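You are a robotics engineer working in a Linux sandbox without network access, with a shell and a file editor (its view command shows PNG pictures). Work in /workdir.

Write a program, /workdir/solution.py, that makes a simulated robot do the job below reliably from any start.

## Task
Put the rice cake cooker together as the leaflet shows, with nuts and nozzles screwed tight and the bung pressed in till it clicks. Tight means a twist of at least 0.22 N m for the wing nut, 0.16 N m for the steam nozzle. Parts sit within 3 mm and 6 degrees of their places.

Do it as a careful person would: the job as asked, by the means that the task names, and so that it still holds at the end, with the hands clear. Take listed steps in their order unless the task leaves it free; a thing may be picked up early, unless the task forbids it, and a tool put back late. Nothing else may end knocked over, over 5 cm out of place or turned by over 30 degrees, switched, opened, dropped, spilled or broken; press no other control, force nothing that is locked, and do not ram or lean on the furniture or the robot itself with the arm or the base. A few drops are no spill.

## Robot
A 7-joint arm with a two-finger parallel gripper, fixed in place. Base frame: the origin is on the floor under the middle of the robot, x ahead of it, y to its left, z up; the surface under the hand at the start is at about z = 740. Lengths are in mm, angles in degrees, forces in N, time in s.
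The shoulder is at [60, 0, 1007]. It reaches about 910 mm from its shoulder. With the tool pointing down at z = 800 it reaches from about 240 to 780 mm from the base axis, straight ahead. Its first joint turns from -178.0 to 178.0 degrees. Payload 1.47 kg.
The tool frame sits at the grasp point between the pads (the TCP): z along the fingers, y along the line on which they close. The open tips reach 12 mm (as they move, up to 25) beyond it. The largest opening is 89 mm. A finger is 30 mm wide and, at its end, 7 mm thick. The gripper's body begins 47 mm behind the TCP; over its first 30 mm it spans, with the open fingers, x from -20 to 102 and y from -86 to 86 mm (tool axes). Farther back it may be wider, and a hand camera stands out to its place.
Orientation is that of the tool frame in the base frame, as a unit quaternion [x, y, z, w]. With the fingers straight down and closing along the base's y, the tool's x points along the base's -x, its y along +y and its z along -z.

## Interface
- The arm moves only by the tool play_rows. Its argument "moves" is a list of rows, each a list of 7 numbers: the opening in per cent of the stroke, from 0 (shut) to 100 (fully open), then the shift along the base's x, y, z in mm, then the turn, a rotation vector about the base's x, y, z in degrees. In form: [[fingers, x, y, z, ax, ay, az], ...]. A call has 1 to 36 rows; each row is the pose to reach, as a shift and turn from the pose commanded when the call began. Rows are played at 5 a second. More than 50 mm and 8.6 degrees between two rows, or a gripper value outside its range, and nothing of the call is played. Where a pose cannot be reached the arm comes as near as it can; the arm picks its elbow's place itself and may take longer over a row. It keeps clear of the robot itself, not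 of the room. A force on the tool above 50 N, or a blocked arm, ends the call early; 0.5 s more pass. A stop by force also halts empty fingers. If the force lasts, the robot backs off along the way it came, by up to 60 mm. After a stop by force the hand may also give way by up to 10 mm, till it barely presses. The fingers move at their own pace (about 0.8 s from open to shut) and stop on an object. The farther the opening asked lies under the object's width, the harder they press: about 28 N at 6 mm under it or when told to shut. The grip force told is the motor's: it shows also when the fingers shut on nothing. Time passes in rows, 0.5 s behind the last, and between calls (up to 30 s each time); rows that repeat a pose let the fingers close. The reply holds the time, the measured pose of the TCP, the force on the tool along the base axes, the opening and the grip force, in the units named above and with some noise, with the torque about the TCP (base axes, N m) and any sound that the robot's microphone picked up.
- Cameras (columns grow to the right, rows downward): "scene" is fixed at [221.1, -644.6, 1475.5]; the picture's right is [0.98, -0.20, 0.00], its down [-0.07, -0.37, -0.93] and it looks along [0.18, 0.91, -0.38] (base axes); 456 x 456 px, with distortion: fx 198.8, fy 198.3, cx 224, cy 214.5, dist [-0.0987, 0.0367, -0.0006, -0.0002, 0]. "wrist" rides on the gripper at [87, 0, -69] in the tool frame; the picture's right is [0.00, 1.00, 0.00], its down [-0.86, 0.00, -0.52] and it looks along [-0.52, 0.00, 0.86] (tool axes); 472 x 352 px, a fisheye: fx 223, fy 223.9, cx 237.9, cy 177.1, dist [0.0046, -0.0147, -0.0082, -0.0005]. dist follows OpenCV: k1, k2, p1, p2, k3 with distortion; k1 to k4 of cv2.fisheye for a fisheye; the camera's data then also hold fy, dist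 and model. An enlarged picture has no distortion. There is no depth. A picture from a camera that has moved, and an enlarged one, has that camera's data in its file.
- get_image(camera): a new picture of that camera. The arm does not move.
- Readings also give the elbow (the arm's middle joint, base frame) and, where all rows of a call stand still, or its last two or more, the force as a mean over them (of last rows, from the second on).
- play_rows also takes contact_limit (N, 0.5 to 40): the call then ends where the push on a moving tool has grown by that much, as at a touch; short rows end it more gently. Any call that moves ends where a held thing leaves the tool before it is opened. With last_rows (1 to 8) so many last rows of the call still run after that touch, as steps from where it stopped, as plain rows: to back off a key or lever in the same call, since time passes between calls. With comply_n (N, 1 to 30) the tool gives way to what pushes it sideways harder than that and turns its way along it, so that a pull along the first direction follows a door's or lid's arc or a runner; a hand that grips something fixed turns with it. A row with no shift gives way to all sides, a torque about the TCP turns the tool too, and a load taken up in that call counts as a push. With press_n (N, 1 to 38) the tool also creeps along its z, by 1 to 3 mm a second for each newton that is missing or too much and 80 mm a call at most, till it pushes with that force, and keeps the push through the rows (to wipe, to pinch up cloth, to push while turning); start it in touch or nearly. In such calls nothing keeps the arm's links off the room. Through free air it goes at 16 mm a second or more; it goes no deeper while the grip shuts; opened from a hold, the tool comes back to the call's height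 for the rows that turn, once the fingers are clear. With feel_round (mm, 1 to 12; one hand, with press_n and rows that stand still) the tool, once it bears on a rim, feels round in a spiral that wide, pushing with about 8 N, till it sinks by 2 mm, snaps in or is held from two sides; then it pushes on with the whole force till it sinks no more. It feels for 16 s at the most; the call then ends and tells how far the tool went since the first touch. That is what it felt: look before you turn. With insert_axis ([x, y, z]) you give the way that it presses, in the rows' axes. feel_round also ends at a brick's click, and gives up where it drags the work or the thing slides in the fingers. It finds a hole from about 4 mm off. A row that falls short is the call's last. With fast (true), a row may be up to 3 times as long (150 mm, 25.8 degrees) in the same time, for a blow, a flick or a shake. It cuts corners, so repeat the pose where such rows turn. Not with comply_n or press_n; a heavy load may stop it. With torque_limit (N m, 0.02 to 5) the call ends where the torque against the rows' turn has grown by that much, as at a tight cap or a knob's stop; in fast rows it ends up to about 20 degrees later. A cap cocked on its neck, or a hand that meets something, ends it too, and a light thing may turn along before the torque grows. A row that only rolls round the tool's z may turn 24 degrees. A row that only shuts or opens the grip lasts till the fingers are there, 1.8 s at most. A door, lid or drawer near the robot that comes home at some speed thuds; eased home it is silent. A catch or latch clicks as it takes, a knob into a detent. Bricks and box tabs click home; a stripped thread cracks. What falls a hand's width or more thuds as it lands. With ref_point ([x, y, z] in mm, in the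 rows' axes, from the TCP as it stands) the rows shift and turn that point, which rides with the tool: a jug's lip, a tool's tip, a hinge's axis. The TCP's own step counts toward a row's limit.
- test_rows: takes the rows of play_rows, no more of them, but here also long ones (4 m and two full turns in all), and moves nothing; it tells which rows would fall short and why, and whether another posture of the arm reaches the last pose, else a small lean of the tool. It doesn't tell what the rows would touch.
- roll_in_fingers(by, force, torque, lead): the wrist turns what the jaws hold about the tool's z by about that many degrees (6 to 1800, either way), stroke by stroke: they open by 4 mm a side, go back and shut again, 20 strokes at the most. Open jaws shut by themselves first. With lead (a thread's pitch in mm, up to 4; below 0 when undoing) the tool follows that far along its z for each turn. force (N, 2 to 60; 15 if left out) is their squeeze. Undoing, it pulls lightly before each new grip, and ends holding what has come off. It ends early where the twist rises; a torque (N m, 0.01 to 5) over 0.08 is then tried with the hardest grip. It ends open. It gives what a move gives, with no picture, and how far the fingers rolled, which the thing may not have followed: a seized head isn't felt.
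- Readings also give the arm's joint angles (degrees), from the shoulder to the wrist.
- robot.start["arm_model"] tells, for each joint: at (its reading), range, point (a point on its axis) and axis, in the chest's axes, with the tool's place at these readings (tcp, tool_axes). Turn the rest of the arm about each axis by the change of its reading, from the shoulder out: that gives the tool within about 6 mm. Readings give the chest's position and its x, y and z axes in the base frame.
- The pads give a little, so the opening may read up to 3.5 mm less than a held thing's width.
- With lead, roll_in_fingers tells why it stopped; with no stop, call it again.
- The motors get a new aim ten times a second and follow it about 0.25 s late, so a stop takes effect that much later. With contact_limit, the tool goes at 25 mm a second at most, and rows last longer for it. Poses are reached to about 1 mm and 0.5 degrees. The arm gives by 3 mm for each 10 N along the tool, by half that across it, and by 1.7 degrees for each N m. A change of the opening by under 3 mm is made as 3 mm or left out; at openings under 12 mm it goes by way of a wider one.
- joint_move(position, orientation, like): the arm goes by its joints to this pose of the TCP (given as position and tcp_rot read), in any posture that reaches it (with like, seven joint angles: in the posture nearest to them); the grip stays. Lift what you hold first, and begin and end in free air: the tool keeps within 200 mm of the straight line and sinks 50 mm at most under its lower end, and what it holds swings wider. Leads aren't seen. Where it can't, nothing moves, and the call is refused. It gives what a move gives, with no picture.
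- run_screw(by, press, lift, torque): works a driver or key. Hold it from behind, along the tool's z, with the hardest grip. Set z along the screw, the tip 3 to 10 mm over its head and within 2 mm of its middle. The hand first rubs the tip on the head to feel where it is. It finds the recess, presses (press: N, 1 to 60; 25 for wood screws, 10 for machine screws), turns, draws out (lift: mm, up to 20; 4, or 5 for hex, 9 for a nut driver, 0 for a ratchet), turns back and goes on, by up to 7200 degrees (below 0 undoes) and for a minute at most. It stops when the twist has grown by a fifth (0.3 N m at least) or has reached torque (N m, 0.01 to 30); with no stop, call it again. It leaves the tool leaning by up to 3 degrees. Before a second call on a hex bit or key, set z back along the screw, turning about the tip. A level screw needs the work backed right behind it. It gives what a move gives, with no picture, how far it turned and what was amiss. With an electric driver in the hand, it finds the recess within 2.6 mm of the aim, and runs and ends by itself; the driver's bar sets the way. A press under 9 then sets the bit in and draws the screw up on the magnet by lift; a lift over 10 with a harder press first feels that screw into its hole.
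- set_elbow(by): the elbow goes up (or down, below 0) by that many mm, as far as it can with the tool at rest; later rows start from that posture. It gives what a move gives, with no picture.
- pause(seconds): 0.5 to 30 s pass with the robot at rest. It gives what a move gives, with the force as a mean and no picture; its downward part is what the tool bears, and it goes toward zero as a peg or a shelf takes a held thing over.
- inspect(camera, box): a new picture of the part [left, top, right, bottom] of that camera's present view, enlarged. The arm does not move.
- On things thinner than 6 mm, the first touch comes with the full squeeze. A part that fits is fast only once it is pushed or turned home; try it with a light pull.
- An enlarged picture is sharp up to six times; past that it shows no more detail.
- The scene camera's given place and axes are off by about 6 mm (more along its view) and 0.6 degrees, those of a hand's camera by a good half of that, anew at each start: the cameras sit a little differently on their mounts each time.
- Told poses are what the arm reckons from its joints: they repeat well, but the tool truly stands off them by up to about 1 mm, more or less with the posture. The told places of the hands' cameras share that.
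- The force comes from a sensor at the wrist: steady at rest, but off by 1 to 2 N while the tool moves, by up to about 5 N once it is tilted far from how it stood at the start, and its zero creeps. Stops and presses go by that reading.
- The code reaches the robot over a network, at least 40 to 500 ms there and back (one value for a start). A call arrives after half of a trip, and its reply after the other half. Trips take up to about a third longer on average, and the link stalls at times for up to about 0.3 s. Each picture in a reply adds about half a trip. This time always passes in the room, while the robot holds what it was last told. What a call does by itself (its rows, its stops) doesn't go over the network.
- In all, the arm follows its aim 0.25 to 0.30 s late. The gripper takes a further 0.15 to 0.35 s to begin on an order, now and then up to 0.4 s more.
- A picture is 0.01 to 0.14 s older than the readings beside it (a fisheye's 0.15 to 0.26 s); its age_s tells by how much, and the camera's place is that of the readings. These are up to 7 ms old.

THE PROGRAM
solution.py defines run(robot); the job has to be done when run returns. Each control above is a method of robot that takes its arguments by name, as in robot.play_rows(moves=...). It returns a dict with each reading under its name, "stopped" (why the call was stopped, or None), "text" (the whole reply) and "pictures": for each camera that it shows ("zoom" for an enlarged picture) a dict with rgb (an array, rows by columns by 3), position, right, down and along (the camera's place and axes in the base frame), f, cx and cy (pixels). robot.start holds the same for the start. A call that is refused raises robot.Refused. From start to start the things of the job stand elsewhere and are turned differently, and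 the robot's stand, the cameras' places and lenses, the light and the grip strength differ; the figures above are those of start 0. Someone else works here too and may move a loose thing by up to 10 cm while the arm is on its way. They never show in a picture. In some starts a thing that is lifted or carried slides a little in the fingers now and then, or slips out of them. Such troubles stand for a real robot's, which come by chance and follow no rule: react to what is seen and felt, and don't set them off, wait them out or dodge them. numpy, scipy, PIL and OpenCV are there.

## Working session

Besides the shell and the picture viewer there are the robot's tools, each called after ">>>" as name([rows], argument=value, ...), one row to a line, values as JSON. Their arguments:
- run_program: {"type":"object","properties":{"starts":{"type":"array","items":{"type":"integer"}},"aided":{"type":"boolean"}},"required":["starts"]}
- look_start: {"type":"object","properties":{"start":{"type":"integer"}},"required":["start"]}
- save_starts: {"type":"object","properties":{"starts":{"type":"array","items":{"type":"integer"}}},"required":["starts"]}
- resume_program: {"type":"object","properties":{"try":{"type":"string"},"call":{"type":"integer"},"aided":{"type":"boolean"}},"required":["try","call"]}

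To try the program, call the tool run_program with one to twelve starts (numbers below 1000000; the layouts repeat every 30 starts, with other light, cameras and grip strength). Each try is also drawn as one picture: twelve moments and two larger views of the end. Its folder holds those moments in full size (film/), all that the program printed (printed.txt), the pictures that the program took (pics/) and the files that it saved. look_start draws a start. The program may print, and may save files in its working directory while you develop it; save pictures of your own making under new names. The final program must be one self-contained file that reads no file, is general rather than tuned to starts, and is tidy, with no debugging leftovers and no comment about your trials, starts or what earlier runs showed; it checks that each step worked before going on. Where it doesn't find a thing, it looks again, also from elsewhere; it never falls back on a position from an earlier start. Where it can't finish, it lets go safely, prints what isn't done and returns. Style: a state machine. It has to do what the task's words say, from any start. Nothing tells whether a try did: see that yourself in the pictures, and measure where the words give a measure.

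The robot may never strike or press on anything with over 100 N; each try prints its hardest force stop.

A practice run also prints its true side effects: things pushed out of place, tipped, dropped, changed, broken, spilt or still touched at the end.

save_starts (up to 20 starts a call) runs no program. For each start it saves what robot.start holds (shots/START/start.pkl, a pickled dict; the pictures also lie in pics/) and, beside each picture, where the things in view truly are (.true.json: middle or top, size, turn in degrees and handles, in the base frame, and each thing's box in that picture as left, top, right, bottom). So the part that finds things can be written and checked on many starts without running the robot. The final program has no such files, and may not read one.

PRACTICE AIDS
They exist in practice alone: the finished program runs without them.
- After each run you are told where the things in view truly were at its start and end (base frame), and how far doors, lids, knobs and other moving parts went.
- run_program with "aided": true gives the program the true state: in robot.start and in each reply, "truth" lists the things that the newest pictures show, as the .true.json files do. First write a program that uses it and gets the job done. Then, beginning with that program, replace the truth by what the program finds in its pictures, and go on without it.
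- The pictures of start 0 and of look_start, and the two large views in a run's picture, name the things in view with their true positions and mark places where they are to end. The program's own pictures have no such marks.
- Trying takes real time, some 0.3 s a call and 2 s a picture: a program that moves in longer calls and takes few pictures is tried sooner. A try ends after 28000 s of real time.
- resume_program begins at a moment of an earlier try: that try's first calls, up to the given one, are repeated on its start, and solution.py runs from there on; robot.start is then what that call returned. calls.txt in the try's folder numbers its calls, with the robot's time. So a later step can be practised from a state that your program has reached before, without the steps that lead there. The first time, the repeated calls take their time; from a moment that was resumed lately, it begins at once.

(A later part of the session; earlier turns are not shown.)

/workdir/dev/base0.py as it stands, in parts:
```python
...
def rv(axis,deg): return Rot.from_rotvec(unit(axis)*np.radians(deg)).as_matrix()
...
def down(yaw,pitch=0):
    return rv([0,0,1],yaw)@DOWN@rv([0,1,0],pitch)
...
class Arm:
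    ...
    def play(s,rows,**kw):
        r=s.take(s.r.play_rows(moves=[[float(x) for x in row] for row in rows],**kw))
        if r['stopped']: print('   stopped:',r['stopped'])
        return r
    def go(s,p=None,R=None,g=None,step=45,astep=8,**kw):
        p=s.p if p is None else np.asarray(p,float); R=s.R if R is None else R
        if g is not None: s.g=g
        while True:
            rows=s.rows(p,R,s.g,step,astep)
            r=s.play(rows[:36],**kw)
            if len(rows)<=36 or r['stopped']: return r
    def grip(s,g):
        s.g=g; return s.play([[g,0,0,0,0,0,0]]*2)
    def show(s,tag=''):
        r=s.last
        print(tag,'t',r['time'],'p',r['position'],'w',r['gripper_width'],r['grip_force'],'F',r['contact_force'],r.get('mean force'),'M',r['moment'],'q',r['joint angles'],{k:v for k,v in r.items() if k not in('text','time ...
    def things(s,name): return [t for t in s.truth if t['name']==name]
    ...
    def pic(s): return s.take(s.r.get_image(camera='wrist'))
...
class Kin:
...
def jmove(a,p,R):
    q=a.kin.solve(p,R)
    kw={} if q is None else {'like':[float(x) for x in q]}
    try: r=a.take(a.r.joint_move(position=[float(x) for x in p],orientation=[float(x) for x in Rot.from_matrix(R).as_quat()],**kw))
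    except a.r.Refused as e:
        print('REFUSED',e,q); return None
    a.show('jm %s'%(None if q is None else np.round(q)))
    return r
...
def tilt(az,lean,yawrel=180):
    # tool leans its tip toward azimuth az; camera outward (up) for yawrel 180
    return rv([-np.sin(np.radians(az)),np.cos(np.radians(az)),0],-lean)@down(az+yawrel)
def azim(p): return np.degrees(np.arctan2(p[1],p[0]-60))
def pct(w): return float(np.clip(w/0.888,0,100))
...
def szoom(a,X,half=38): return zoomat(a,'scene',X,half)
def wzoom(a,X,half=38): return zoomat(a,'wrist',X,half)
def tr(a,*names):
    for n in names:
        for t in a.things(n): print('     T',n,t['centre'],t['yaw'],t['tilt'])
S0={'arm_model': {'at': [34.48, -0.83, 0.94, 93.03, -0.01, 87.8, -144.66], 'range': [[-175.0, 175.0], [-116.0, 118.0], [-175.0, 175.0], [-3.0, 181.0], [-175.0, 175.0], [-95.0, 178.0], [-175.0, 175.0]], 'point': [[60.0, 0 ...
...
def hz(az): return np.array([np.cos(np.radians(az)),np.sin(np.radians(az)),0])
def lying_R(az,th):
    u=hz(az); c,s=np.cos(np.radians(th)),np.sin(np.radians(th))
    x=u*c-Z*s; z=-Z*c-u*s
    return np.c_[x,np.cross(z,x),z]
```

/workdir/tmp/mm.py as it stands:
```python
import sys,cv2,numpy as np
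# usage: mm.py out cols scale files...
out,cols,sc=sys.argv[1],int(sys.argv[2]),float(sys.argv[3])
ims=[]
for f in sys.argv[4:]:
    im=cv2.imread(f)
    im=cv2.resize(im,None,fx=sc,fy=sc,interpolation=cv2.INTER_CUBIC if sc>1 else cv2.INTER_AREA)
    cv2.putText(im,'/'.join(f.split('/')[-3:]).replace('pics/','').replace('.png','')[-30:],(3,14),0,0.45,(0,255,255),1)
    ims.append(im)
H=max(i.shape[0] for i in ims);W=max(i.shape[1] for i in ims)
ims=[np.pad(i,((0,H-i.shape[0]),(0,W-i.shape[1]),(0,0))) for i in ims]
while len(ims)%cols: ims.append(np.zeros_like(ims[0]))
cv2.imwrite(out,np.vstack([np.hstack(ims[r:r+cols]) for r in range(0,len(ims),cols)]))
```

```bash
cd /workdir && cat runs/019_start0/printed.txt | cut -c1-900
```

```text
{'stopped': 'the twist at the wrist rose to the torque asked for', 'time': 398.5, 'position': [532.7, 438.3, 899.4], 'tcp_rot': [0.979, -0.205, -0.006, 0.002], 'contact_force': [0.0, 0.0, 0.5], 'mean force': [0.08, -0.13, 0.35], 'moment': [-0.01, -0.01, 0.0], 'gripper_width': 39.3, 'grip_force': 0.0, 'joint angles': [44.0, 38.7, -1.9, 73.1, 1.7, 68.7, 65.4], 'elbow': [223.0, 154.1, 1203.0], 'chest position': [0.1, 0.0, 1006.9], 'chest axes': [[1.0, 0.0, 0.0], [0.0, 1.0, 0.0], [0.0, 0.0, 1.0]], 'fingers rolled': 381.0, 'strokes': 4}
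time: 398.5
position: [532.7, 438.3, 899.4]
tcp_rot: [0.979, -0.205, -0.006, 0.002]
contact_force: [0.0, 0.0, 0.5]
mean force: [0.08, -0.13, 0.35]
moment: [-0.01, -0.01, 0.0]
gripper_width: 39.3
grip_force: 0.0
joint angles: [44.0, 38.7, -1.9, 73.1, 1.7, 68.7, 65.4]
elbow: [223.0, 154.1, 1203.0]
chest position: [0.1, 0.0, 1006.9]
chest axes: [[1.0, 0.0, 0.0], [0.0, 1.0, 0.0], [0.0, 0.0, 1.0]]
fingers rolled: 381.0
strokes: 4
stopped: the twist at the wrist rose to the torque asked for
roll 398.5 [532.7, 438.3, 899.4] 39.3 0.0 [0.08, -0.13, 0.35] [-0.01, -0.01, 0.0] -23.7 [532.0, 438.0, 891.0] -49.0 [([532.0, 438.0, 863.0], -46.0)]
grip 400.9 [532.7, 438.3, 899.5] 25.5 28.1 [0.08, -0.12, 0.42] [0.02, 0.0, -0.04] -23.5 [532.0, 438.0, 891.0] -49.0 [([532.0, 438.0, 863.0], -46.0)]
   stopped: stopped in row 3: the torque grew by the amount asked; the commanded pose is now the measured one
lim 402.7 [532.8, 438.3, 899.5] 25.5 27.6 [-0.1, -0.1, 0.5] [0.01, -0.02, -0.17] -24.2 [532.0, 438.0, 891.0] -49.0 [([532.0, 438.0, 863.0], -46.0)]
   stopped: stopped in row 3: the torque grew by the amount asked; the commanded pose is now the measured one
lim 404.1 [532.8, 438.3, 899.5] 25.5 28.2 [0.1, -0.4, 0.5] [0.06, 0.02, -0.17] -25.1 [532.0, 438.0, 891.0] -50.0 [([532.0, 438.0, 863.0], -47.0)]
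   stopped: stopped in row 3: the torque grew by the amount asked; the commanded pose is now the measured one
lim 405.5 [532.8, 438.2, 899.5] 25.5 28.3 [-0.2, -0.1, 0.6] [0.01, -0.03, -0.18] -25.7 [532.0, 438.0, 891.0] -50.0 [([532.0, 438.0, 863.0], -46.0)]
   stopped: stopped in row 3: the torque grew by the amount asked; the commanded pose is now the measured one
lim 406.9 [532.8, 438.3, 899.5] 25.5 28.0 [-0.2, 0.0, 0.6] [-0.01, -0.01, -0.18] -26.2 [532.0, 438.0, 891.0] -51.0 [([532.0, 438.0, 863.0], -46.0)]
slow 408.0 [532.7, 438.3, 899.5] 25.5 27.3 [0.1, -0.1, 0.6] [-0.01, -0.03, 0.29] -27.4 [532.0, 438.0, 891.0] -52.0 [([532.0, 438.0, 863.0], -47.0)]
slow 409.1 [532.7, 438.2, 899.5] 25.5 28.1 [0.1, 0.0, 0.3] [-0.02, 0.01, 0.28] -29.4 [532.0, 438.0, 891.0] -54.0 [([532.0, 438.0, 863.0], -47.0)]
slow 410.2 [532.8, 438.1, 899.5] 25.5 27.9 [0.5, -0.2, 0.5] [-0.02, 0.03, 0.28] -31.5 [532.0, 438.0, 891.0] -54.0 [([532.0, 438.0, 863.0], -47.0)]
slow 411.3 [532.7, 438.1, 899.5] 25.5 27.8 [0.2, -0.5, 0.4] [0.0, 0.01, 0.15] -33.7 [532.0, 438.0, 891.0] -54.0 [([532.0, 438.0, 863.0], -47.0)]
slow 412.5 [532.4, 438.2, 899.5] 25.2 27.6 [0.1, -0.6, 0.6] [0.03, 0.02, 0.23] -35.6 [532.0, 438.0, 891.0] -54.0 [([532.0, 438.0, 863.0], -47.0)]
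slow 413.6 [532.4, 438.3, 899.5] 25.2 28.3 [-0.2, -0.2, 0.3] [0.01, 0.0, 0.29] -37.6 [532.0, 438.0, 891.0] -54.0 [([532.0, 438.0, 863.0], -47.0)]
slow 414.7 [532.4, 438.2, 899.5] 25.2 28.2 [-0.2, -0.2, 0.6] [0.02, -0.03, 0.34] -39.5 [532.0, 438.0, 891.0] -54.0 [([532.0, 438.0, 863.0], -47.0)]
slow 415.9 [532.4, 438.1, 899.5] 25.2 28.1 [-0.1, -0.1, 0.7] [-0.01, -0.01, 0.39] -41.5 [532.0, 438.0, 891.0] -54.0 [([532.0, 438.0, 863.0], -47.0)]
slow 416.9 [532.4, 438.1, 899.5] 25.5 27.8 [0.1, -0.3, 0.5] [0.01, -0.02, 0.37] -43.4 [532.0, 438.0, 891.0] -54.0 [([532.0, 438.0, 863.0], -47.0)]
slow 418.0 [532.3, 438.2, 899.5] 25.5 27.7 [0.0, -0.1, 0.6] [-0.03, -0.02, 0.35] -45.4 [532.0, 438.0, 891.0] -54.0 [([532.0, 438.0, 863.0], -47.0)]
slow 419.1 [532.2, 438.2, 899.5] 25.5 27.8 [-0.1, -0.3, 0.2] [0.01, -0.03, 0.3] -47.4 [532.0, 438.0, 891.0] -54.0 [([532.0, 438.0, 863.0], -47.0)]
slow 420.2 [532.5, 437.9, 899.4] 26.1 28.1 [-2.1, -1.0, 0.8] [-0.01, 0.05, 0.29] -49.4 [532.0, 438.0, 891.0] -54.0 [([532.0, 438.0, 863.0], -47.0)]
slow 421.4 [532.6, 437.2, 899.4] 26.1 27.9 [-0.4, -1.0, 0.7] [0.02, -0.01, 0.26] -51.7 [532.0, 438.0, 891.0] -54.0 [([532.0, 438.0, 863.0], -47.0)]
slow 422.4 [532.3, 437.5, 899.4] 26.1 28.3 [-1.4, -2.5, 1.2] [-0.01, -0.01, 0.25] -53.6 [532.0, 438.0, 891.0] -54.0 [([532.0, 438.0, 863.0], -47.0)]
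slow 423.5 [532.1, 437.9, 899.5] 26.1 26.7 [-0.1, -0.3, 0.5] [-0.02, 0.01, 0.21] -55.5 [532.0, 438.0, 891.0] -54.0 [([532.0, 438.0, 863.0], -47.0)]
slow 424.7 [532.2, 437.7, 899.5] 26.1 27.2 [-0.1, -0.5, 0.9] [0.04, 0.01, 0.2] -57.8 [532.0, 438.0, 891.0] -55.0 [([532.0, 438.0, 863.0], -47.0)]
slow 425.8 [532.2, 437.6, 899.5] 25.5 27.8 [-0.2, -0.5, 0.5] [0.03, -0.01, 0.16] -59.7 [532.0, 438.0, 891.0] -55.0 [([532.0, 438.0, 863.0], -47.0)]
slow 426.9 [532.0, 437.9, 899.5] 25.5 27.7 [-1.7, -2.0, 1.3] [-0.02, 0.01, 0.14] -61.6 [532.0, 438.0, 891.0] -55.0 [([532.0, 438.0, 863.0], -47.0)]
slow 427.9 [532.3, 437.6, 899.5] 25.5 28.1 [-2.2, -1.5, 1.2] [-0.01, 0.05, 0.12] -63.8 [532.0, 438.0, 891.0] -54.0 [([532.0, 438.0, 863.0], -47.0)]
slow 429.0 [532.0, 437.9, 899.4] 25.5 28.1 [-2.0, -2.6, 1.1] [-0.04, 0.02, 0.06] -65.8 [532.0, 438.0, 891.0] -54.0 [([532.0, 438.0, 863.0], -47.0)]
slow 430.1 [532.0, 437.7, 899.4] 25.2 28.3 [-2.1, -2.8, 1.3] [-0.06, 0.01, 0.1] -67.8 [532.0, 438.0, 891.0] -54.0 [([532.0, 438.0, 863.0], -47.0)]
slow 431.3 [531.9, 438.0, 899.4] 25.2 28.1 [-2.5, -1.1, 0.6] [0.02, -0.02, 0.12] -69.8 [532.0, 438.0, 891.0] -54.0 [([532.0, 438.0, 863.0], -47.0)]
slow 432.4 [532.1, 437.7, 899.4] 25.2 27.7 [-2.7, -1.2, 1.0] [-0.03, 0.02, 0.2] -71.5 [532.0, 438.0, 891.0] -55.0 [([532.0, 438.0, 863.0], -47.0)]
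slow 433.5 [532.4, 438.0, 899.4] 25.2 28.1 [-2.9, -2.2, 1.0] [0.02, -0.09, 0.22] -73.6 [533.0, 438.0, 891.0] -55.0 [([533.0, 438.0, 863.0], -47.0)]
```

```bash
cd /workdir
cat > dev/e16.py <<'E'
import time
def run(robot):
    a=Arm(robot); a.kin=Kin(S0); a.g=pct(39)
    a.grip(pct(39)); a.go(a.p+[0,0,120])
    N=np.array([260,526,0.]); R=down(azim(N)+180)
    a.g=pct(50); jmove(a,N+[0,0,1000],R); a.go(N+[0,0,890],R); a.go(N+[0,0,890],R); wzoom(a,N+[0,0,830],60); a.go(N+[0,0,845],R,contact_limit=4); a.grip(0); a.show('grip'); a.pic()
    a.go(N+[0,0,1040]); tr(a,'bamboo tube')
    T=np.array([532.6,438,0]); R=down(-47+180)
    a.go(T+[0,0,1040],R); a.go(T+[0,0,1022],R); a.go(T+[0,0,1022],R); a.pic(); wzoom(a,T+[0,0,911],25); szoom(a,T+[0,0,900],18); tr(a,'bamboo tube','steam nozzle')
    a.go(T+[0,0,975],R,contact_limit=3); a.show('touch'); wzoom(a,T+[0,0,900],25); szoom(a,T+[0,0,900],18); tr(a,'bamboo tube')
    for f in (6,12,18):
        r=a.play([[0,0,0,0,0,0,0]]*8,press_n=f,comply_n=2); a.show('push'); szoom(a,T+[0,0,900],18); tr(a,'bamboo tube')
    a.play([[0,0,0,0,0,0,0]]*8,press_n=2); a.show('ease')
    a.grip(pct(44)); a.go(a.p+[0,0,40]); a.pic(); szoom(a,T+[0,0,920],24); tr(a,'bamboo tube','cooker drum')
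E
cat dev/base0.py dev/e16.py > solution.py; tail -1 runs/019_start0/calls.txt
```

```text
217 433.5 s play_rows
```

>>> resume_program(try="019_start0", call=200, aided=true)

```text
start 0: the program ran to its end; ended at 460 s after 30 calls; force stops 0; side effects: none; picture: runs/020_start0/film.png
truly, at the start (base frame, mm): cooker drum middle [530.0, 440.0, 800.0], turned -41.0 degrees; splash plate middle [775.0, 261.0, 786.0], turned 54.0 degrees; sealing ring middle [655.0, 77.0, 744.0], turned 140.0 degrees; cooker lid middle [397.0, 722.0, 755.0], turned -58.0 degrees; bamboo tube middle [135.0, 515.0, 795.0], turned -98.0 degrees; bamboo tube middle [260.0, 526.0, 795.0], turned -170.0 degrees; bamboo tube middle [98.0, 600.0, 795.0], turned -29.0 degrees; wing nut middle [292.0, 427.0, 748.0], turned -16.0 degrees; wing nut middle [570.0, 175.0, 748.0], turned 125.0 degrees; steam nozzle middle [453.0, 283.0, 751.0], turned -125.0 degrees; steam nozzle middle [390.0, 335.0, 751.0], turned 158.0 degrees; steam nozzle middle [339.0, 382.0, 751.0], turned -58.0 degrees; filler bung middle [605.0, 265.0, 755.0], turned 169.0 degrees
truly, at the end (base frame, mm): cooker drum middle [531.0, 441.0, 800.0], turned -46.0 degrees; sealing ring middle [533.0, 439.0, 844.0], turned -94.0 degrees; cooker lid middle [532.0, 438.0, 863.0], turned -47.0 degrees; bamboo tube middle [135.0, 515.0, 795.0], turned -98.0 degrees; bamboo tube middle [532.0, 437.0, 940.0], turned 73.0 degrees; bamboo tube middle [98.0, 600.0, 795.0], turned -29.0 degrees; wing nut middle [461.0, 369.0, 865.0], turned 82.0 degrees; wing nut middle [570.0, 175.0, 748.0], turned 125.0 degrees; steam nozzle middle [453.0, 283.0, 751.0], turned -125.0 degrees; steam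 nozzle middle [390.0, 335.0, 751.0], turned 158.0 degrees; steam nozzle middle [532.0, 438.0, 891.0], turned -54.0 degrees; filler bung middle [605.0, 265.0, 755.0], turned 169.0 degrees; cooker leaflet middle [915.0, 468.0, 873.0], turned -44.0 degrees
ne M [0.03, 0.02, -0.01] q [67.0, 17.0, 2.6, 89.9, -0.9, 73.0, 0.5] {}
grip t 430.2 p [260.4, 526.3, 845.2] w 30.9 27.8 F [-0.1, -0.1, 0.5] [-0.12, -0.14, 0.6] M [0.02, -0.01, 0.0] q [65.8, 25.7, 3.7, 103.5, -1.6, 51.3, 1.0] {}
     T bamboo tube [135.0, 515.0, 795.0] -98.0 0
     T bamboo tube [260.0, 525.0, 990.0] -170.0 1
     T bamboo tube [98.0, 600.0, 795.0] -29.0 0
     T bamboo tube [135.0, 515.0, 795.0] -98.0 0
     T bamboo tube [533.0, 438.0, 971.0] 73.0 1
     T bamboo tube [98.0, 600.0, 795.0] -29.0 0
     T steam nozzle [453.0, 283.0, 751.0] -125.0 102
     T steam nozzle [390.0, 335.0, 751.0] 158.0 101
     T steam nozzle [532.0, 438.0, 891.0] -54.0 0
   stopped: stopped in row 2: the force on the tool changed by as much as was asked; the commanded pose now lies on the row's line, as far along as the tool got
touch t 443.0 p [532.3, 437.4, 990.2] w 30.9 28.5 F [0.2, 0.2, 0.8] None M [-0.03, 0.06, 0.0] q [53.3, 37.6, -17.8, 61.8, 11.1, 81.9, 84.8] {'stopped in row 2': "the force on the tool changed by as much as was asked; the commanded pose now lies on the row's line, as far along as the tool got"}
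     T bamboo tube [135.0, 515.0, 795.0] -98.0 0
     T bamboo tube [533.0, 438.0, 940.0] 73.0 0
     T bamboo tube [98.0, 600.0, 795.0] -29.0 0
push t 446.6 p [532.7, 437.8, 990.1] w 30.9 27.8 F [-0.3, -0.1, 5.3] [-0.41, -0.45, 4.74] M [0.02, 0.11, 0.01] q [53.2, 38.3, -17.8, 60.6, 11.1, 82.7, 84.9] {}
     T bamboo tube [135.0, 515.0, 795.0] -98.0 0
     T bamboo tube [533.0, 438.0, 940.0] 73.0 0
     T bamboo tube [98.0, 600.0, 795.0] -29.0 0
push t 449.6 p [532.9, 437.6, 989.9] w 30.9 27.9 F [-1.6, -0.5, 11.4] [-1.47, -1.09, 10.34] M [-0.04, 0.14, 0.01] q [53.2, 38.1, -17.8, 61.0, 11.0, 82.3, 84.8] {}
     T bamboo tube [135.0, 515.0, 795.0] -98.0 0
     T bamboo tube [533.0, 438.0, 940.0] 73.0 0
     T bamboo tube [98.0, 600.0, 795.0] -29.0 0
push t 452.6 p [532.9, 437.6, 989.8] w 30.9 27.7 F [-1.2, -1.3, 16.9] [-1.57, -1.23, 16.31] M [-0.02, 0.16, 0.03] q [53.4, 37.7, -17.8, 61.9, 10.9, 81.6, 84.8] {}
     T bamboo tube [135.0, 515.0, 795.0] -98.0 0
     T bamboo tube [533.0, 438.0, 940.0] 73.0 0
     T bamboo tube [98.0, 600.0, 795.0] -29.0 0
ease t 455.7 p [532.5, 437.3, 990.0] w 30.9 28.1 F [0.7, 1.2, 2.8] [0.69, 0.63, 5.05] M [0.23, -0.07, 0.01] q [53.2, 37.9, -17.7, 61.3, 10.9, 82.3, 84.9] {}
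     T bamboo tube [135.0, 515.0, 795.0] -98.0 0
     T bamboo tube [532.0, 437.0, 940.0] 73.0 0
     T cooker drum [531.0, 441.0, 800.0] -46.0 0
```

```bash
cd /workdir && cat runs/020_start0/printed.txt | cut -c1-270;  python3 tmp/mm.py tmp/a.png 4 0.8 runs/020_start0/pics/*.png
```

```text
jm [69. 17.  0. 90. -0. 73.  0.] t 421.6 p [260.2, 526.0, 999.8] w 39.3 0.1 F [0.1, -0.3, 0.5] None M [0.03, 0.02, -0.01] q [67.0, 17.0, 2.6, 89.9, -0.9, 73.0, 0.5] {}
grip t 430.2 p [260.4, 526.3, 845.2] w 30.9 27.8 F [-0.1, -0.1, 0.5] [-0.12, -0.14, 0.6] M [0.02, -0.01, 0.0] q [65.8, 25.7, 3.7, 103.5, -1.6, 51.3, 1.0] {}
     T bamboo tube [135.0, 515.0, 795.0] -98.0 0
     T bamboo tube [260.0, 525.0, 990.0] -170.0 1
     T bamboo tube [98.0, 600.0, 795.0] -29.0 0
     T bamboo tube [135.0, 515.0, 795.0] -98.0 0
     T bamboo tube [533.0, 438.0, 971.0] 73.0 1
     T bamboo tube [98.0, 600.0, 795.0] -29.0 0
     T steam nozzle [453.0, 283.0, 751.0] -125.0 102
     T steam nozzle [390.0, 335.0, 751.0] 158.0 101
     T steam nozzle [532.0, 438.0, 891.0] -54.0 0
   stopped: stopped in row 2: the force on the tool changed by as much as was asked; the commanded pose now lies on the row's line, as far along as the tool got
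touch t 443.0 p [532.3, 437.4, 990.2] w 30.9 28.5 F [0.2, 0.2, 0.8] None M [-0.03, 0.06, 0.0] q [53.3, 37.6, -17.8, 61.8, 11.1, 81.9, 84.8] {'stopped in row 2': "the force on the tool changed by as much as was asked; the commanded pose now lies on the row's line, as far
     T bamboo tube [135.0, 515.0, 795.0] -98.0 0
     T bamboo tube [533.0, 438.0, 940.0] 73.0 0
     T bamboo tube [98.0, 600.0, 795.0] -29.0 0
push t 446.6 p [532.7, 437.8, 990.1] w 30.9 27.8 F [-0.3, -0.1, 5.3] [-0.41, -0.45, 4.74] M [0.02, 0.11, 0.01] q [53.2, 38.3, -17.8, 60.6, 11.1, 82.7, 84.9] {}
     T bamboo tube [135.0, 515.0, 795.0] -98.0 0
     T bamboo tube [533.0, 438.0, 940.0] 73.0 0
     T bamboo tube [98.0, 600.0, 795.0] -29.0 0
push t 449.6 p [532.9, 437.6, 989.9] w 30.9 27.9 F [-1.6, -0.5, 11.4] [-1.47, -1.09, 10.34] M [-0.04, 0.14, 0.01] q [53.2, 38.1, -17.8, 61.0, 11.0, 82.3, 84.8] {}
     T bamboo tube [135.0, 515.0, 795.0] -98.0 0
     T bamboo tube [533.0, 438.0, 940.0] 73.0 0
     T bamboo tube [98.0, 600.0, 795.0] -29.0 0
push t 452.6 p [532.9, 437.6, 989.8] w 30.9 27.7 F [-1.2, -1.3, 16.9] [-1.57, -1.23, 16.31] M [-0.02, 0.16, 0.03] q [53.4, 37.7, -17.8, 61.9, 10.9, 81.6, 84.8] {}
     T bamboo tube [135.0, 515.0, 795.0] -98.0 0
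     T bamboo tube [533.0, 438.0, 940.0] 73.0 0
     T bamboo tube [98.0, 600.0, 795.0] -29.0 0
ease t 455.7 p [532.5, 437.3, 990.0] w 30.9 28.1 F [0.7, 1.2, 2.8] [0.69, 0.63, 5.05] M [0.23, -0.07, 0.01] q [53.2, 37.9, -17.7, 61.3, 10.9, 82.3, 84.9] {}
     T bamboo tube [135.0, 515.0, 795.0] -98.0 0
     T bamboo tube [532.0, 437.0, 940.0] 73.0 0
     T cooker drum [531.0, 441.0, 800.0] -46.0 0
```

View /workdir/tmp/a.png

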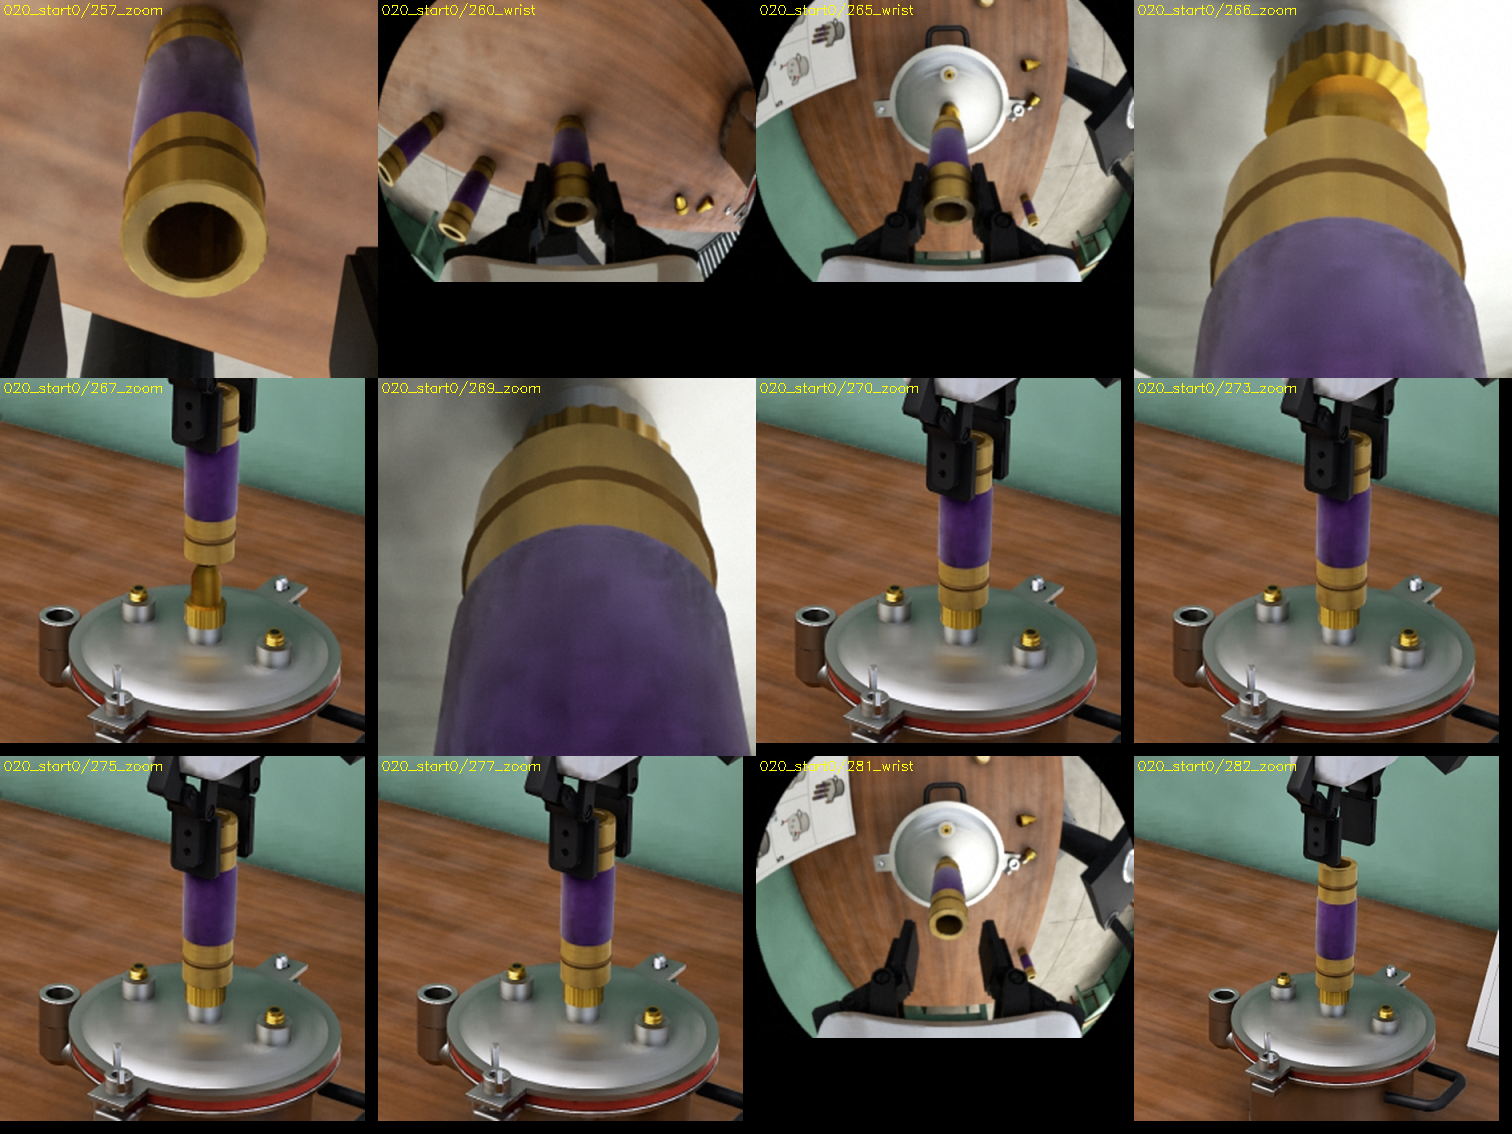

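```bash
cd /workdir
cat > dev/e17.py <<'E'
import time
def run(robot):
    a=Arm(robot); a.kin=Kin(S0); a.g=0
    D=np.array([533.2,438.5,0]); Da=-41.14
    a.grip(pct(30)); a.go(a.p+[0,0,80]); R=down(azim(D)+180); jmove(a,D+[0,0,960],R); a.grip(pct(40)); a.go(D+[0,0,900],R); a.go(D+[0,0,887],R,contact_limit=3); a.grip(0); a.show('boss')
    D2=D-45*hz(azim(D)); a.go(D2+[0,0,887],R,step=5); a.show('drag'); a.go(D2+[0,0,887],R); a.show('drag'); a.grip(pct(40)); a.go(a.p+[0,0,100]); a.pic(); tr(a,'cooker drum','cooker lid','wing nut')
    az=125-90; u=hz(az); G=np.array([570,175,748.5])+u*4.2
    R=lying_R(az,17); g=np.array([2.5,0,24-5.0]); p=G-R@g
    a.g=pct(56); jmove(a,p+[0,0,200],R); a.go(p+[0,0,30]); a.go(p+[0,0,8]); a.go(p,contact_limit=3); a.show('at'); a.grip(0); a.show('grip')
    a.go(p+[0,0,200])
    S=np.array([720,130,757.]); R2=tilt(azim(S),62); p=S-R2@g
    jmove(a,p+[0,0,150],tilt(azim(S),20)); jmove(a,p+[0,0,120],R2); a.go(p+[0,0,15]); a.go(p-[0,0,4],contact_limit=3); a.show('set')
    a.grip(pct(56)); a.go(p+[0,0,120]); a.pic(); tr(a,'wing nut')
    t=[t for t in a.things('wing nut') if t['centre'][2]<800][0]
    N=np.array([*t['centre'][:2],0]); R=down(t['yaw']+90+ (0 if np.cos(np.radians(t['yaw']+90-azim(N)))<0 else 180))
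    R=down(t['yaw']+(0 if np.cos(np.radians(t['yaw']-azim(N)))<0 else 180))
    a.go(a.p+[0,0,60]); jmove(a,N+[0,0,920],tilt(azim(N),20)); jmove(a,N+[0,0,900],R); a.grip(pct(24)); a.go(N+[0,0,800],R); a.go(N+[0,0,800],R); wzoom(a,N+[0,0,750],40); a.go(N+[0,0,777.5],R); a.grip(0); a.show('grip'); wzoom(a,N+[0,0,750],40); szoom(a,N+[0,0,750],12)
    a.go(N+[0,0,960]); tr(a,'wing nut'); a.pic()
    T=D2+rv([0,0,1],Da)@[0,100,0]; R=down(azim(T)+180+90)
    jmove(a,T+[0,0,930],R); a.go(T+[0,0,903],R); a.go(T+[0,0,903],R); wzoom(a,T+[0,0,862],40); tr(a,'wing nut','cooker drum','cooker lid'); szoom(a,T+[0,0,862],12); a.show()
E
cat dev/base0.py dev/e17.py > solution.py
```

```text
(no output)
```

>>> resume_program(try="013_start0", call=165, aided=true)

```text
start 0: the program ran to its end; ended at 352 s after 43 calls; force stops 0; side effects: bumbong nut1 is still touched; picture: runs/021_start0/film.png
truly, at the start (base frame, mm): cooker drum middle [530.0, 440.0, 800.0], turned -41.0 degrees; splash plate middle [775.0, 261.0, 786.0], turned 54.0 degrees; sealing ring middle [655.0, 77.0, 744.0], turned 140.0 degrees; cooker lid middle [397.0, 722.0, 755.0], turned -58.0 degrees; bamboo tube middle [135.0, 515.0, 795.0], turned -98.0 degrees; bamboo tube middle [260.0, 526.0, 795.0], turned -170.0 degrees; bamboo tube middle [98.0, 600.0, 795.0], turned -29.0 degrees; wing nut middle [292.0, 427.0, 748.0], turned -16.0 degrees; wing nut middle [570.0, 175.0, 748.0], turned 125.0 degrees; steam nozzle middle [453.0, 283.0, 751.0], turned -125.0 degrees; steam nozzle middle [390.0, 335.0, 751.0], turned 158.0 degrees; steam nozzle middle [339.0, 382.0, 751.0], turned -58.0 degrees; filler bung middle [605.0, 265.0, 755.0], turned 169.0 degrees
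truly, at the end (base frame, mm): cooker drum middle [500.0, 409.0, 800.0], turned -41.0 degrees; sealing ring middle [503.0, 407.0, 844.0], turned -89.0 degrees; cooker lid middle [501.0, 407.0, 863.0], turned -41.0 degrees; bamboo tube middle [260.0, 526.0, 795.0], turned -170.0 degrees; wing nut middle [436.0, 332.0, 865.0], turned 87.0 degrees; wing nut middle [566.0, 482.0, 874.0], turned 134.0 degrees; steam nozzle middle [451.0, 285.0, 751.0], turned -176.0 degrees; steam nozzle middle [689.0, 58.0, 760.0], turned -176.0 degrees; cooker leaflet middle [915.0, 468.0, 873.0], turned -44.0 degrees
um [500.0, 409.0, 800.0] -41.0 0
     T cooker lid [501.0, 407.0, 863.0] -41.0 0
     T wing nut [436.0, 332.0, 865.0] 87.0 0
     T wing nut [570.0, 175.0, 748.0] 125.0 90
jm [ 21.  30.   0.  74.  -4.  92. -14.] t 306.1 p [576.3, 178.1, 968.1] w 40.5 0.1 F [0.1, -0.8, 0.7] None M [0.13, -0.01, -0.04] q [20.7, 29.8, 0.2, 74.4, -3.9, 92.1, -13.8] {}
at t 310.4 p [576.2, 179.2, 768.2] w 56.4 0.2 F [0.3, -0.1, 0.3] None M [0.03, 0.05, -0.01] q [20.3, 41.5, 0.5, 89.4, -4.8, 65.6, -11.7] {}
grip t 312.4 p [576.3, 179.2, 768.5] w 39.9 27.8 F [0.5, -0.3, 0.5] [0.4, -0.23, 0.43] M [0.05, 0.05, -0.02] q [20.3, 41.5, 0.5, 89.4, -4.8, 65.6, -11.7] {}
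jm [11. 25.  0. 99. -0. 36.  0.] t 316.7 p [702.7, 126.2, 913.6] w 39.9 27.5 F [-0.2, -0.1, -0.2] None M [0.0, -0.03, 0.0] q [11.2, 25.4, -0.1, 99.0, 0.3, 35.8, -0.1] {}
jm [ 11.  33.  -0. 126.   0. -41.   0.] t 319.2 p [702.1, 126.3, 883.8] w 39.9 28.3 F [-0.4, -0.4, -0.1] None M [0.0, -0.02, 0.06] q [11.5, 33.2, -0.4, 125.6, 0.2, -40.8, 0.0] {}
   stopped: stopped in row 1: the force on the tool changed by as much as was asked; the commanded pose now lies on the row's line, as far along as the tool got
set t 322.7 p [702.2, 126.6, 764.6] w 39.9 27.9 F [-0.7, -0.4, 0.9] None M [0.0, -0.02, 0.05] q [11.4, 53.8, -0.2, 116.6, 0.2, -52.4, 0.0] {'stopped in row 1': "the force on the tool changed by as much as was asked; the commanded pose now lies on the row's line, as far along as the tool got"}
     T wing nut [719.0, 129.0, 751.0] 100.0 0
jm [11. 28.  0. 94. -0. 38.  0.] t 330.4 p [718.9, 128.9, 919.7] w 56.4 0.1 F [-0.1, -0.1, -0.1] None M [0.02, -0.02, 0.01] q [11.5, 28.1, -0.4, 93.8, 0.1, 38.3, 0.0] {}
jm [ 11.  45.   1.  62.  -1.  73. -89.] t 333.2 p [718.9, 129.2, 900.2] w 56.4 0.0 F [0.1, -0.2, 0.0] None M [0.03, 0.01, -0.01] q [9.5, 45.6, 2.8, 61.6, -2.2, 73.0, -88.0] {}
grip t 341.5 p [719.2, 129.7, 778.1] w 3.9 26.7 F [0.2, 0.1, 0.1] [0.03, 0.03, 0.22] M [-0.02, 0.01, -0.01] q [9.4, 52.8, 2.9, 69.5, -3.1, 57.8, -86.8] {}
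     T wing nut [718.0, 128.0, 933.0] 99.0 1
jm [ 43.  59.   1.  33.  -1.  88. -90.] t 346.6 p [565.4, 484.0, 929.9] w 3.9 25.7 F [0.1, -0.4, 0.4] None M [0.05, 0.01, -0.01] q [42.4, 59.8, 4.5, 31.9, -4.1, 88.5, -88.7] {}
     T wing nut [566.0, 482.0, 874.0] 134.0 1
     T cooker drum [500.0, 409.0, 800.0] -41.0 0
     T cooker lid [501.0, 407.0, 863.0] -41.0 0
 t 350.4 p [566.0, 483.0, 901.1] w 3.9 25.4 F [0.1, -0.3, 0.7] None M [0.04, 0.02, 0.0] q [41.6, 56.4, 5.0, 42.8, -4.1, 80.9, -88.6] {}
```

```bash
cd /workdir && cat runs/021_start0/printed.txt | cut -c1-230;  python3 tmp/mm.py tmp/a.png 4 0.8 runs/021_start0/pics/*.png
```

```text
jm [43. 37.  0. 66. -0. 77.  0.] t 290.6 p [533.2, 438.6, 960.4] w 30.0 0.0 F [0.1, -0.1, -0.1] None M [0.01, 0.01, 0.0] q [44.6, 37.1, -2.7, 66.0, 1.5, 77.1, -0.8] {}
boss t 296.8 p [532.8, 438.0, 886.2] w 21.9 27.5 F [-0.5, 0.6, 0.2] [-0.33, 0.22, 0.28] M [0.09, 0.04, 0.03] q [44.3, 38.7, -2.2, 75.6, 1.7, 65.7, -1.0] {}
drag t 299.5 p [502.3, 407.9, 886.2] w 21.6 27.9 F [3.7, 2.9, 0.0] None M [0.12, -0.05, -0.05] q [44.6, 29.3, -2.3, 90.7, 1.2, 59.8, -0.5] {}
drag t 300.6 p [500.0, 406.7, 886.5] w 21.6 27.4 F [2.5, 0.5, -0.5] None M [0.06, -0.12, -0.1] q [44.7, 29.2, -2.3, 90.6, 1.1, 60.5, -0.6] {}
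     T cooker drum [500.0, 409.0, 800.0] -41.0 0
     T cooker lid [501.0, 407.0, 863.0] -41.0 0
     T wing nut [436.0, 332.0, 865.0] 87.0 0
     T wing nut [570.0, 175.0, 748.0] 125.0 90
jm [ 21.  30.   0.  74.  -4.  92. -14.] t 306.1 p [576.3, 178.1, 968.1] w 40.5 0.1 F [0.1, -0.8, 0.7] None M [0.13, -0.01, -0.04] q [20.7, 29.8, 0.2, 74.4, -3.9, 92.1, -13.8] {}
at t 310.4 p [576.2, 179.2, 768.2] w 56.4 0.2 F [0.3, -0.1, 0.3] None M [0.03, 0.05, -0.01] q [20.3, 41.5, 0.5, 89.4, -4.8, 65.6, -11.7] {}
grip t 312.4 p [576.3, 179.2, 768.5] w 39.9 27.8 F [0.5, -0.3, 0.5] [0.4, -0.23, 0.43] M [0.05, 0.05, -0.02] q [20.3, 41.5, 0.5, 89.4, -4.8, 65.6, -11.7] {}
jm [11. 25.  0. 99. -0. 36.  0.] t 316.7 p [702.7, 126.2, 913.6] w 39.9 27.5 F [-0.2, -0.1, -0.2] None M [0.0, -0.03, 0.0] q [11.2, 25.4, -0.1, 99.0, 0.3, 35.8, -0.1] {}
jm [ 11.  33.  -0. 126.   0. -41.   0.] t 319.2 p [702.1, 126.3, 883.8] w 39.9 28.3 F [-0.4, -0.4, -0.1] None M [0.0, -0.02, 0.06] q [11.5, 33.2, -0.4, 125.6, 0.2, -40.8, 0.0] {}
   stopped: stopped in row 1: the force on the tool changed by as much as was asked; the commanded pose now lies on the row's line, as far along as the tool got
set t 322.7 p [702.2, 126.6, 764.6] w 39.9 27.9 F [-0.7, -0.4, 0.9] None M [0.0, -0.02, 0.05] q [11.4, 53.8, -0.2, 116.6, 0.2, -52.4, 0.0] {'stopped in row 1': "the force on the tool changed by as much as was asked; the commanded 
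     T wing nut [719.0, 129.0, 751.0] 100.0 0
jm [11. 28.  0. 94. -0. 38.  0.] t 330.4 p [718.9, 128.9, 919.7] w 56.4 0.1 F [-0.1, -0.1, -0.1] None M [0.02, -0.02, 0.01] q [11.5, 28.1, -0.4, 93.8, 0.1, 38.3, 0.0] {}
jm [ 11.  45.   1.  62.  -1.  73. -89.] t 333.2 p [718.9, 129.2, 900.2] w 56.4 0.0 F [0.1, -0.2, 0.0] None M [0.03, 0.01, -0.01] q [9.5, 45.6, 2.8, 61.6, -2.2, 73.0, -88.0] {}
grip t 341.5 p [719.2, 129.7, 778.1] w 3.9 26.7 F [0.2, 0.1, 0.1] [0.03, 0.03, 0.22] M [-0.02, 0.01, -0.01] q [9.4, 52.8, 2.9, 69.5, -3.1, 57.8, -86.8] {}
     T wing nut [718.0, 128.0, 933.0] 99.0 1
jm [ 43.  59.   1.  33.  -1.  88. -90.] t 346.6 p [565.4, 484.0, 929.9] w 3.9 25.7 F [0.1, -0.4, 0.4] None M [0.05, 0.01, -0.01] q [42.4, 59.8, 4.5, 31.9, -4.1, 88.5, -88.7] {}
     T wing nut [566.0, 482.0, 874.0] 134.0 1
     T cooker drum [500.0, 409.0, 800.0] -41.0 0
     T cooker lid [501.0, 407.0, 863.0] -41.0 0
 t 350.4 p [566.0, 483.0, 901.1] w 3.9 25.4 F [0.1, -0.3, 0.7] None M [0.04, 0.02, 0.0] q [41.6, 56.4, 5.0, 42.8, -4.1, 80.9, -88.6] {}
```

View /workdir/tmp/a.png

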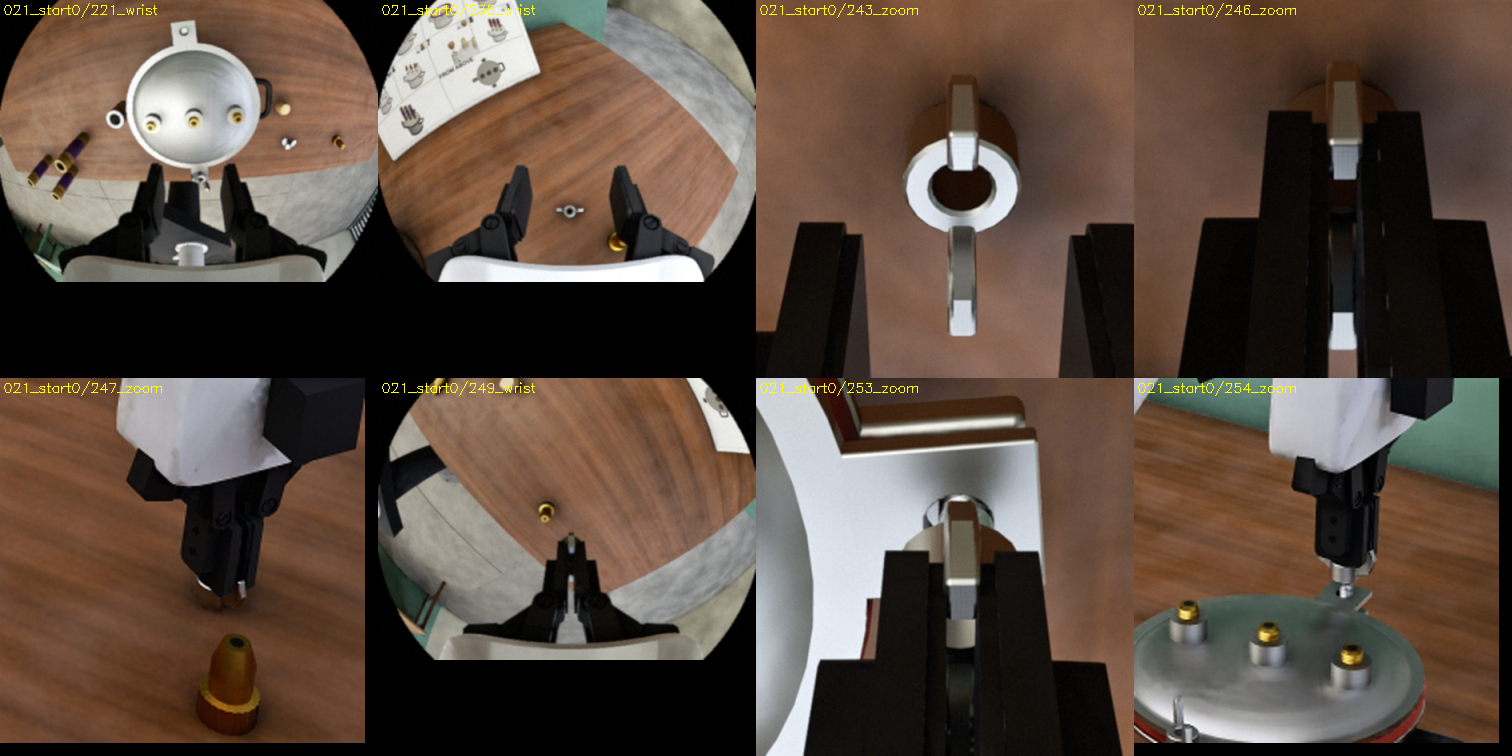

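```bash
cd /workdir && cat > dev/e18.py <<'E'
import time
def run(robot):
    a=Arm(robot); a.kin=Kin(S0); a.g=0
    def sh(tag): r=a.last; print(tag,r['time'],r['position'],r['gripper_width'],r.get('mean force') or r['contact_force'],r['moment'],round(np.degrees(np.arctan2(a.R[1,0],a.R[0,0])),1),[(t['centre'],t['yaw']) for t in a.things('wing nut') if np.hypot(*(a.p[:2]-t['centre'][:2]))<30],[(x['centre'],x['yaw'],x['tilt']) for x in a.things('cooker lid')],r.get('heard'))
    a.go(a.p+[1.5,-.3,0]); wzoom(a,a.p-[0,0,38],40)
    a.go(a.p-[0,0,12],contact_limit=3); sh('touch')
    o=pct(46)
    for k in range(12):
        r=a.play([[0,0,0,-.625*(i+1)/9,0,0,-20*(i+1)] for i in range(9)],torque_limit=.1); sh('turn')
        if r['stopped']: break
        a.play([[o,0,0,0,0,0,0]]+[[o,0,0,0,0,0,22.5*(i+1)] for i in range(8)]+[[o,0,0,0,0,0,180]]+[[0,0,0,0,0,0,180]]); sh('regrip')
    for k in range(24):
        r=a.play([[0,0,0,0,0,0,-3]]); sh('slow')
        if abs(r['moment'][2])>.32: break
    a.pic(); szoom(a,a.p-[0,0,30],22)
E
cat dev/base0.py dev/e18.py > solution.py; tail -1 runs/021_start0/calls.txt
```

```text
208 351.2 s inspect
```

>>> resume_program(try="021_start0", call=208, aided=true)

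```text
start 0: the program ran to its end; ended at 453 s after 38 calls; force stops 0; side effects: bumbong nut1 is still touched; picture: runs/022_start0/film.png
truly, at the start (base frame, mm): cooker drum middle [530.0, 440.0, 800.0], turned -41.0 degrees; splash plate middle [775.0, 261.0, 786.0], turned 54.0 degrees; sealing ring middle [655.0, 77.0, 744.0], turned 140.0 degrees; cooker lid middle [397.0, 722.0, 755.0], turned -58.0 degrees; bamboo tube middle [135.0, 515.0, 795.0], turned -98.0 degrees; bamboo tube middle [260.0, 526.0, 795.0], turned -170.0 degrees; bamboo tube middle [98.0, 600.0, 795.0], turned -29.0 degrees; wing nut middle [292.0, 427.0, 748.0], turned -16.0 degrees; wing nut middle [570.0, 175.0, 748.0], turned 125.0 degrees; steam nozzle middle [453.0, 283.0, 751.0], turned -125.0 degrees; steam nozzle middle [390.0, 335.0, 751.0], turned 158.0 degrees; steam nozzle middle [339.0, 382.0, 751.0], turned -58.0 degrees; filler bung middle [605.0, 265.0, 755.0], turned 169.0 degrees
truly, at the end (base frame, mm): cooker drum middle [500.0, 409.0, 800.0], turned -41.0 degrees; sealing ring middle [503.0, 407.0, 844.0], turned -89.0 degrees; cooker lid middle [501.0, 407.0, 864.0], turned -41.0 degrees; bamboo tube middle [135.0, 515.0, 795.0], turned -98.0 degrees; bamboo tube middle [260.0, 526.0, 795.0], turned -170.0 degrees; bamboo tube middle [98.0, 600.0, 795.0], turned -29.0 degrees; wing nut middle [436.0, 332.0, 865.0], turned 87.0 degrees; wing nut middle [568.0, 482.0, 863.0], turned -12.0 degrees; steam nozzle middle [451.0, 285.0, 751.0], turned -176.0 degrees; steam nozzle middle [688.0, 59.0, 760.0], turned -176.0 degrees; filler bung middle [605.0, 265.0, 755.0], turned 169.0 degrees; cooker leaflet middle [915.0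, 468.0, 873.0], turned -44.0 degrees
3.9 [-0.08, 0.23, 0.56] [-0.01, -0.04, 0.01] 133.8 [([568.0, 482.0, 864.0], -46.0)] [([501.0, 407.0, 863.0], -41.0, 0)] None
turn 430.2 [567.1, 482.7, 890.4] 3.9 [0.2, 0.2, 0.6] [0.01, -0.01, 0.02] -46.3 [([568.0, 482.0, 864.0], 134.0)] [([501.0, 407.0, 863.0], -41.0, 0)] None
regrip 435.0 [567.4, 482.4, 890.1] 3.9 [0.01, -0.14, 0.41] [0.01, 0.02, -0.01] 133.8 [([568.0, 482.0, 864.0], 134.0)] [([501.0, 407.0, 863.0], -41.0, 0)] None
   stopped: stopped in row 7: the torque grew by the amount asked; the commanded pose is now the measured one
turn 438.0 [567.3, 482.6, 889.9] 3.9 [-0.2, -0.1, 0.4] [0.0, -0.04, -0.05] 23.8 [([568.0, 482.0, 863.0], 24.0)] [([501.0, 407.0, 863.0], -41.0, 0)] None
slow 439.1 [567.3, 482.6, 889.9] 3.9 [-0.3, -0.3, 0.7] [0.04, 0.0, 0.09] 21.2 [([568.0, 482.0, 863.0], 21.0)] [([501.0, 407.0, 863.0], -41.0, 0)] None
slow 440.2 [567.3, 482.6, 889.8] 3.9 [-0.3, 0.0, 0.7] [0.01, -0.01, 0.07] 17.9 [([568.0, 482.0, 863.0], 18.0)] [([501.0, 407.0, 863.0], -41.0, 0)] None
slow 441.3 [567.3, 482.6, 889.8] 3.9 [0.2, 0.1, 0.5] [0.0, 0.0, 0.08] 15.1 [([568.0, 482.0, 863.0], 15.0)] [([501.0, 407.0, 864.0], -41.0, 0)] None
slow 442.4 [567.3, 482.6, 889.8] 3.9 [0.0, -0.1, 0.6] [-0.01, -0.02, 0.06] 12.1 [([568.0, 482.0, 863.0], 12.0)] [([501.0, 407.0, 864.0], -41.0, 0)] None
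slow 443.5 [567.4, 482.6, 889.8] 3.9 [0.4, 0.1, 0.6] [0.0, 0.01, 0.09] 9.1 [([568.0, 482.0, 863.0], 9.0)] [([501.0, 407.0, 864.0], -41.0, 0)] None
slow 444.6 [567.4, 482.6, 889.8] 3.9 [0.5, 0.2, 0.7] [0.01, 0.04, 0.1] 6.1 [([568.0, 482.0, 863.0], 6.0)] [([501.0, 407.0, 864.0], -41.0, 0)] None
slow 445.7 [567.4, 482.6, 889.8] 3.9 [0.4, -0.2, 0.6] [0.04, 0.02, 0.13] 3.1 [([568.0, 482.0, 863.0], 3.0)] [([501.0, 407.0, 864.0], -41.0, 0)] None
slow 446.8 [567.4, 482.6, 889.8] 3.9 [0.1, -0.2, 1.0] [0.0, -0.09, 0.15] 0.3 [([568.0, 482.0, 863.0], 0.0)] [([501.0, 407.0, 864.0], -41.0, 0)] None
slow 447.9 [567.4, 482.6, 889.8] 3.9 [0.2, 0.0, 0.8] [0.0, -0.03, 0.17] -2.6 [([568.0, 482.0, 863.0], -2.0)] [([501.0, 407.0, 864.0], -41.0, 0)] None
slow 449.0 [567.4, 482.7, 889.8] 3.9 [0.2, -0.3, 0.9] [0.03, 0.01, 0.19] -5.5 [([568.0, 482.0, 863.0], -5.0)] [([501.0, 407.0, 864.0], -41.0, 0)] None
slow 450.1 [567.4, 482.7, 889.8] 4.5 [0.1, -0.1, 0.6] [0.02, 0.0, 0.27] -8.6 [([568.0, 482.0, 863.0], -8.0)] [([501.0, 407.0, 864.0], -41.0, 0)] None
slow 451.2 [567.5, 482.7, 889.8] 4.5 [0.4, 0.2, 0.6] [-0.02, 0.02, 0.39] -11.4 [([568.0, 482.0, 863.0], -11.0)] [([501.0, 407.0, 864.0], -41.0, 0)] None
```

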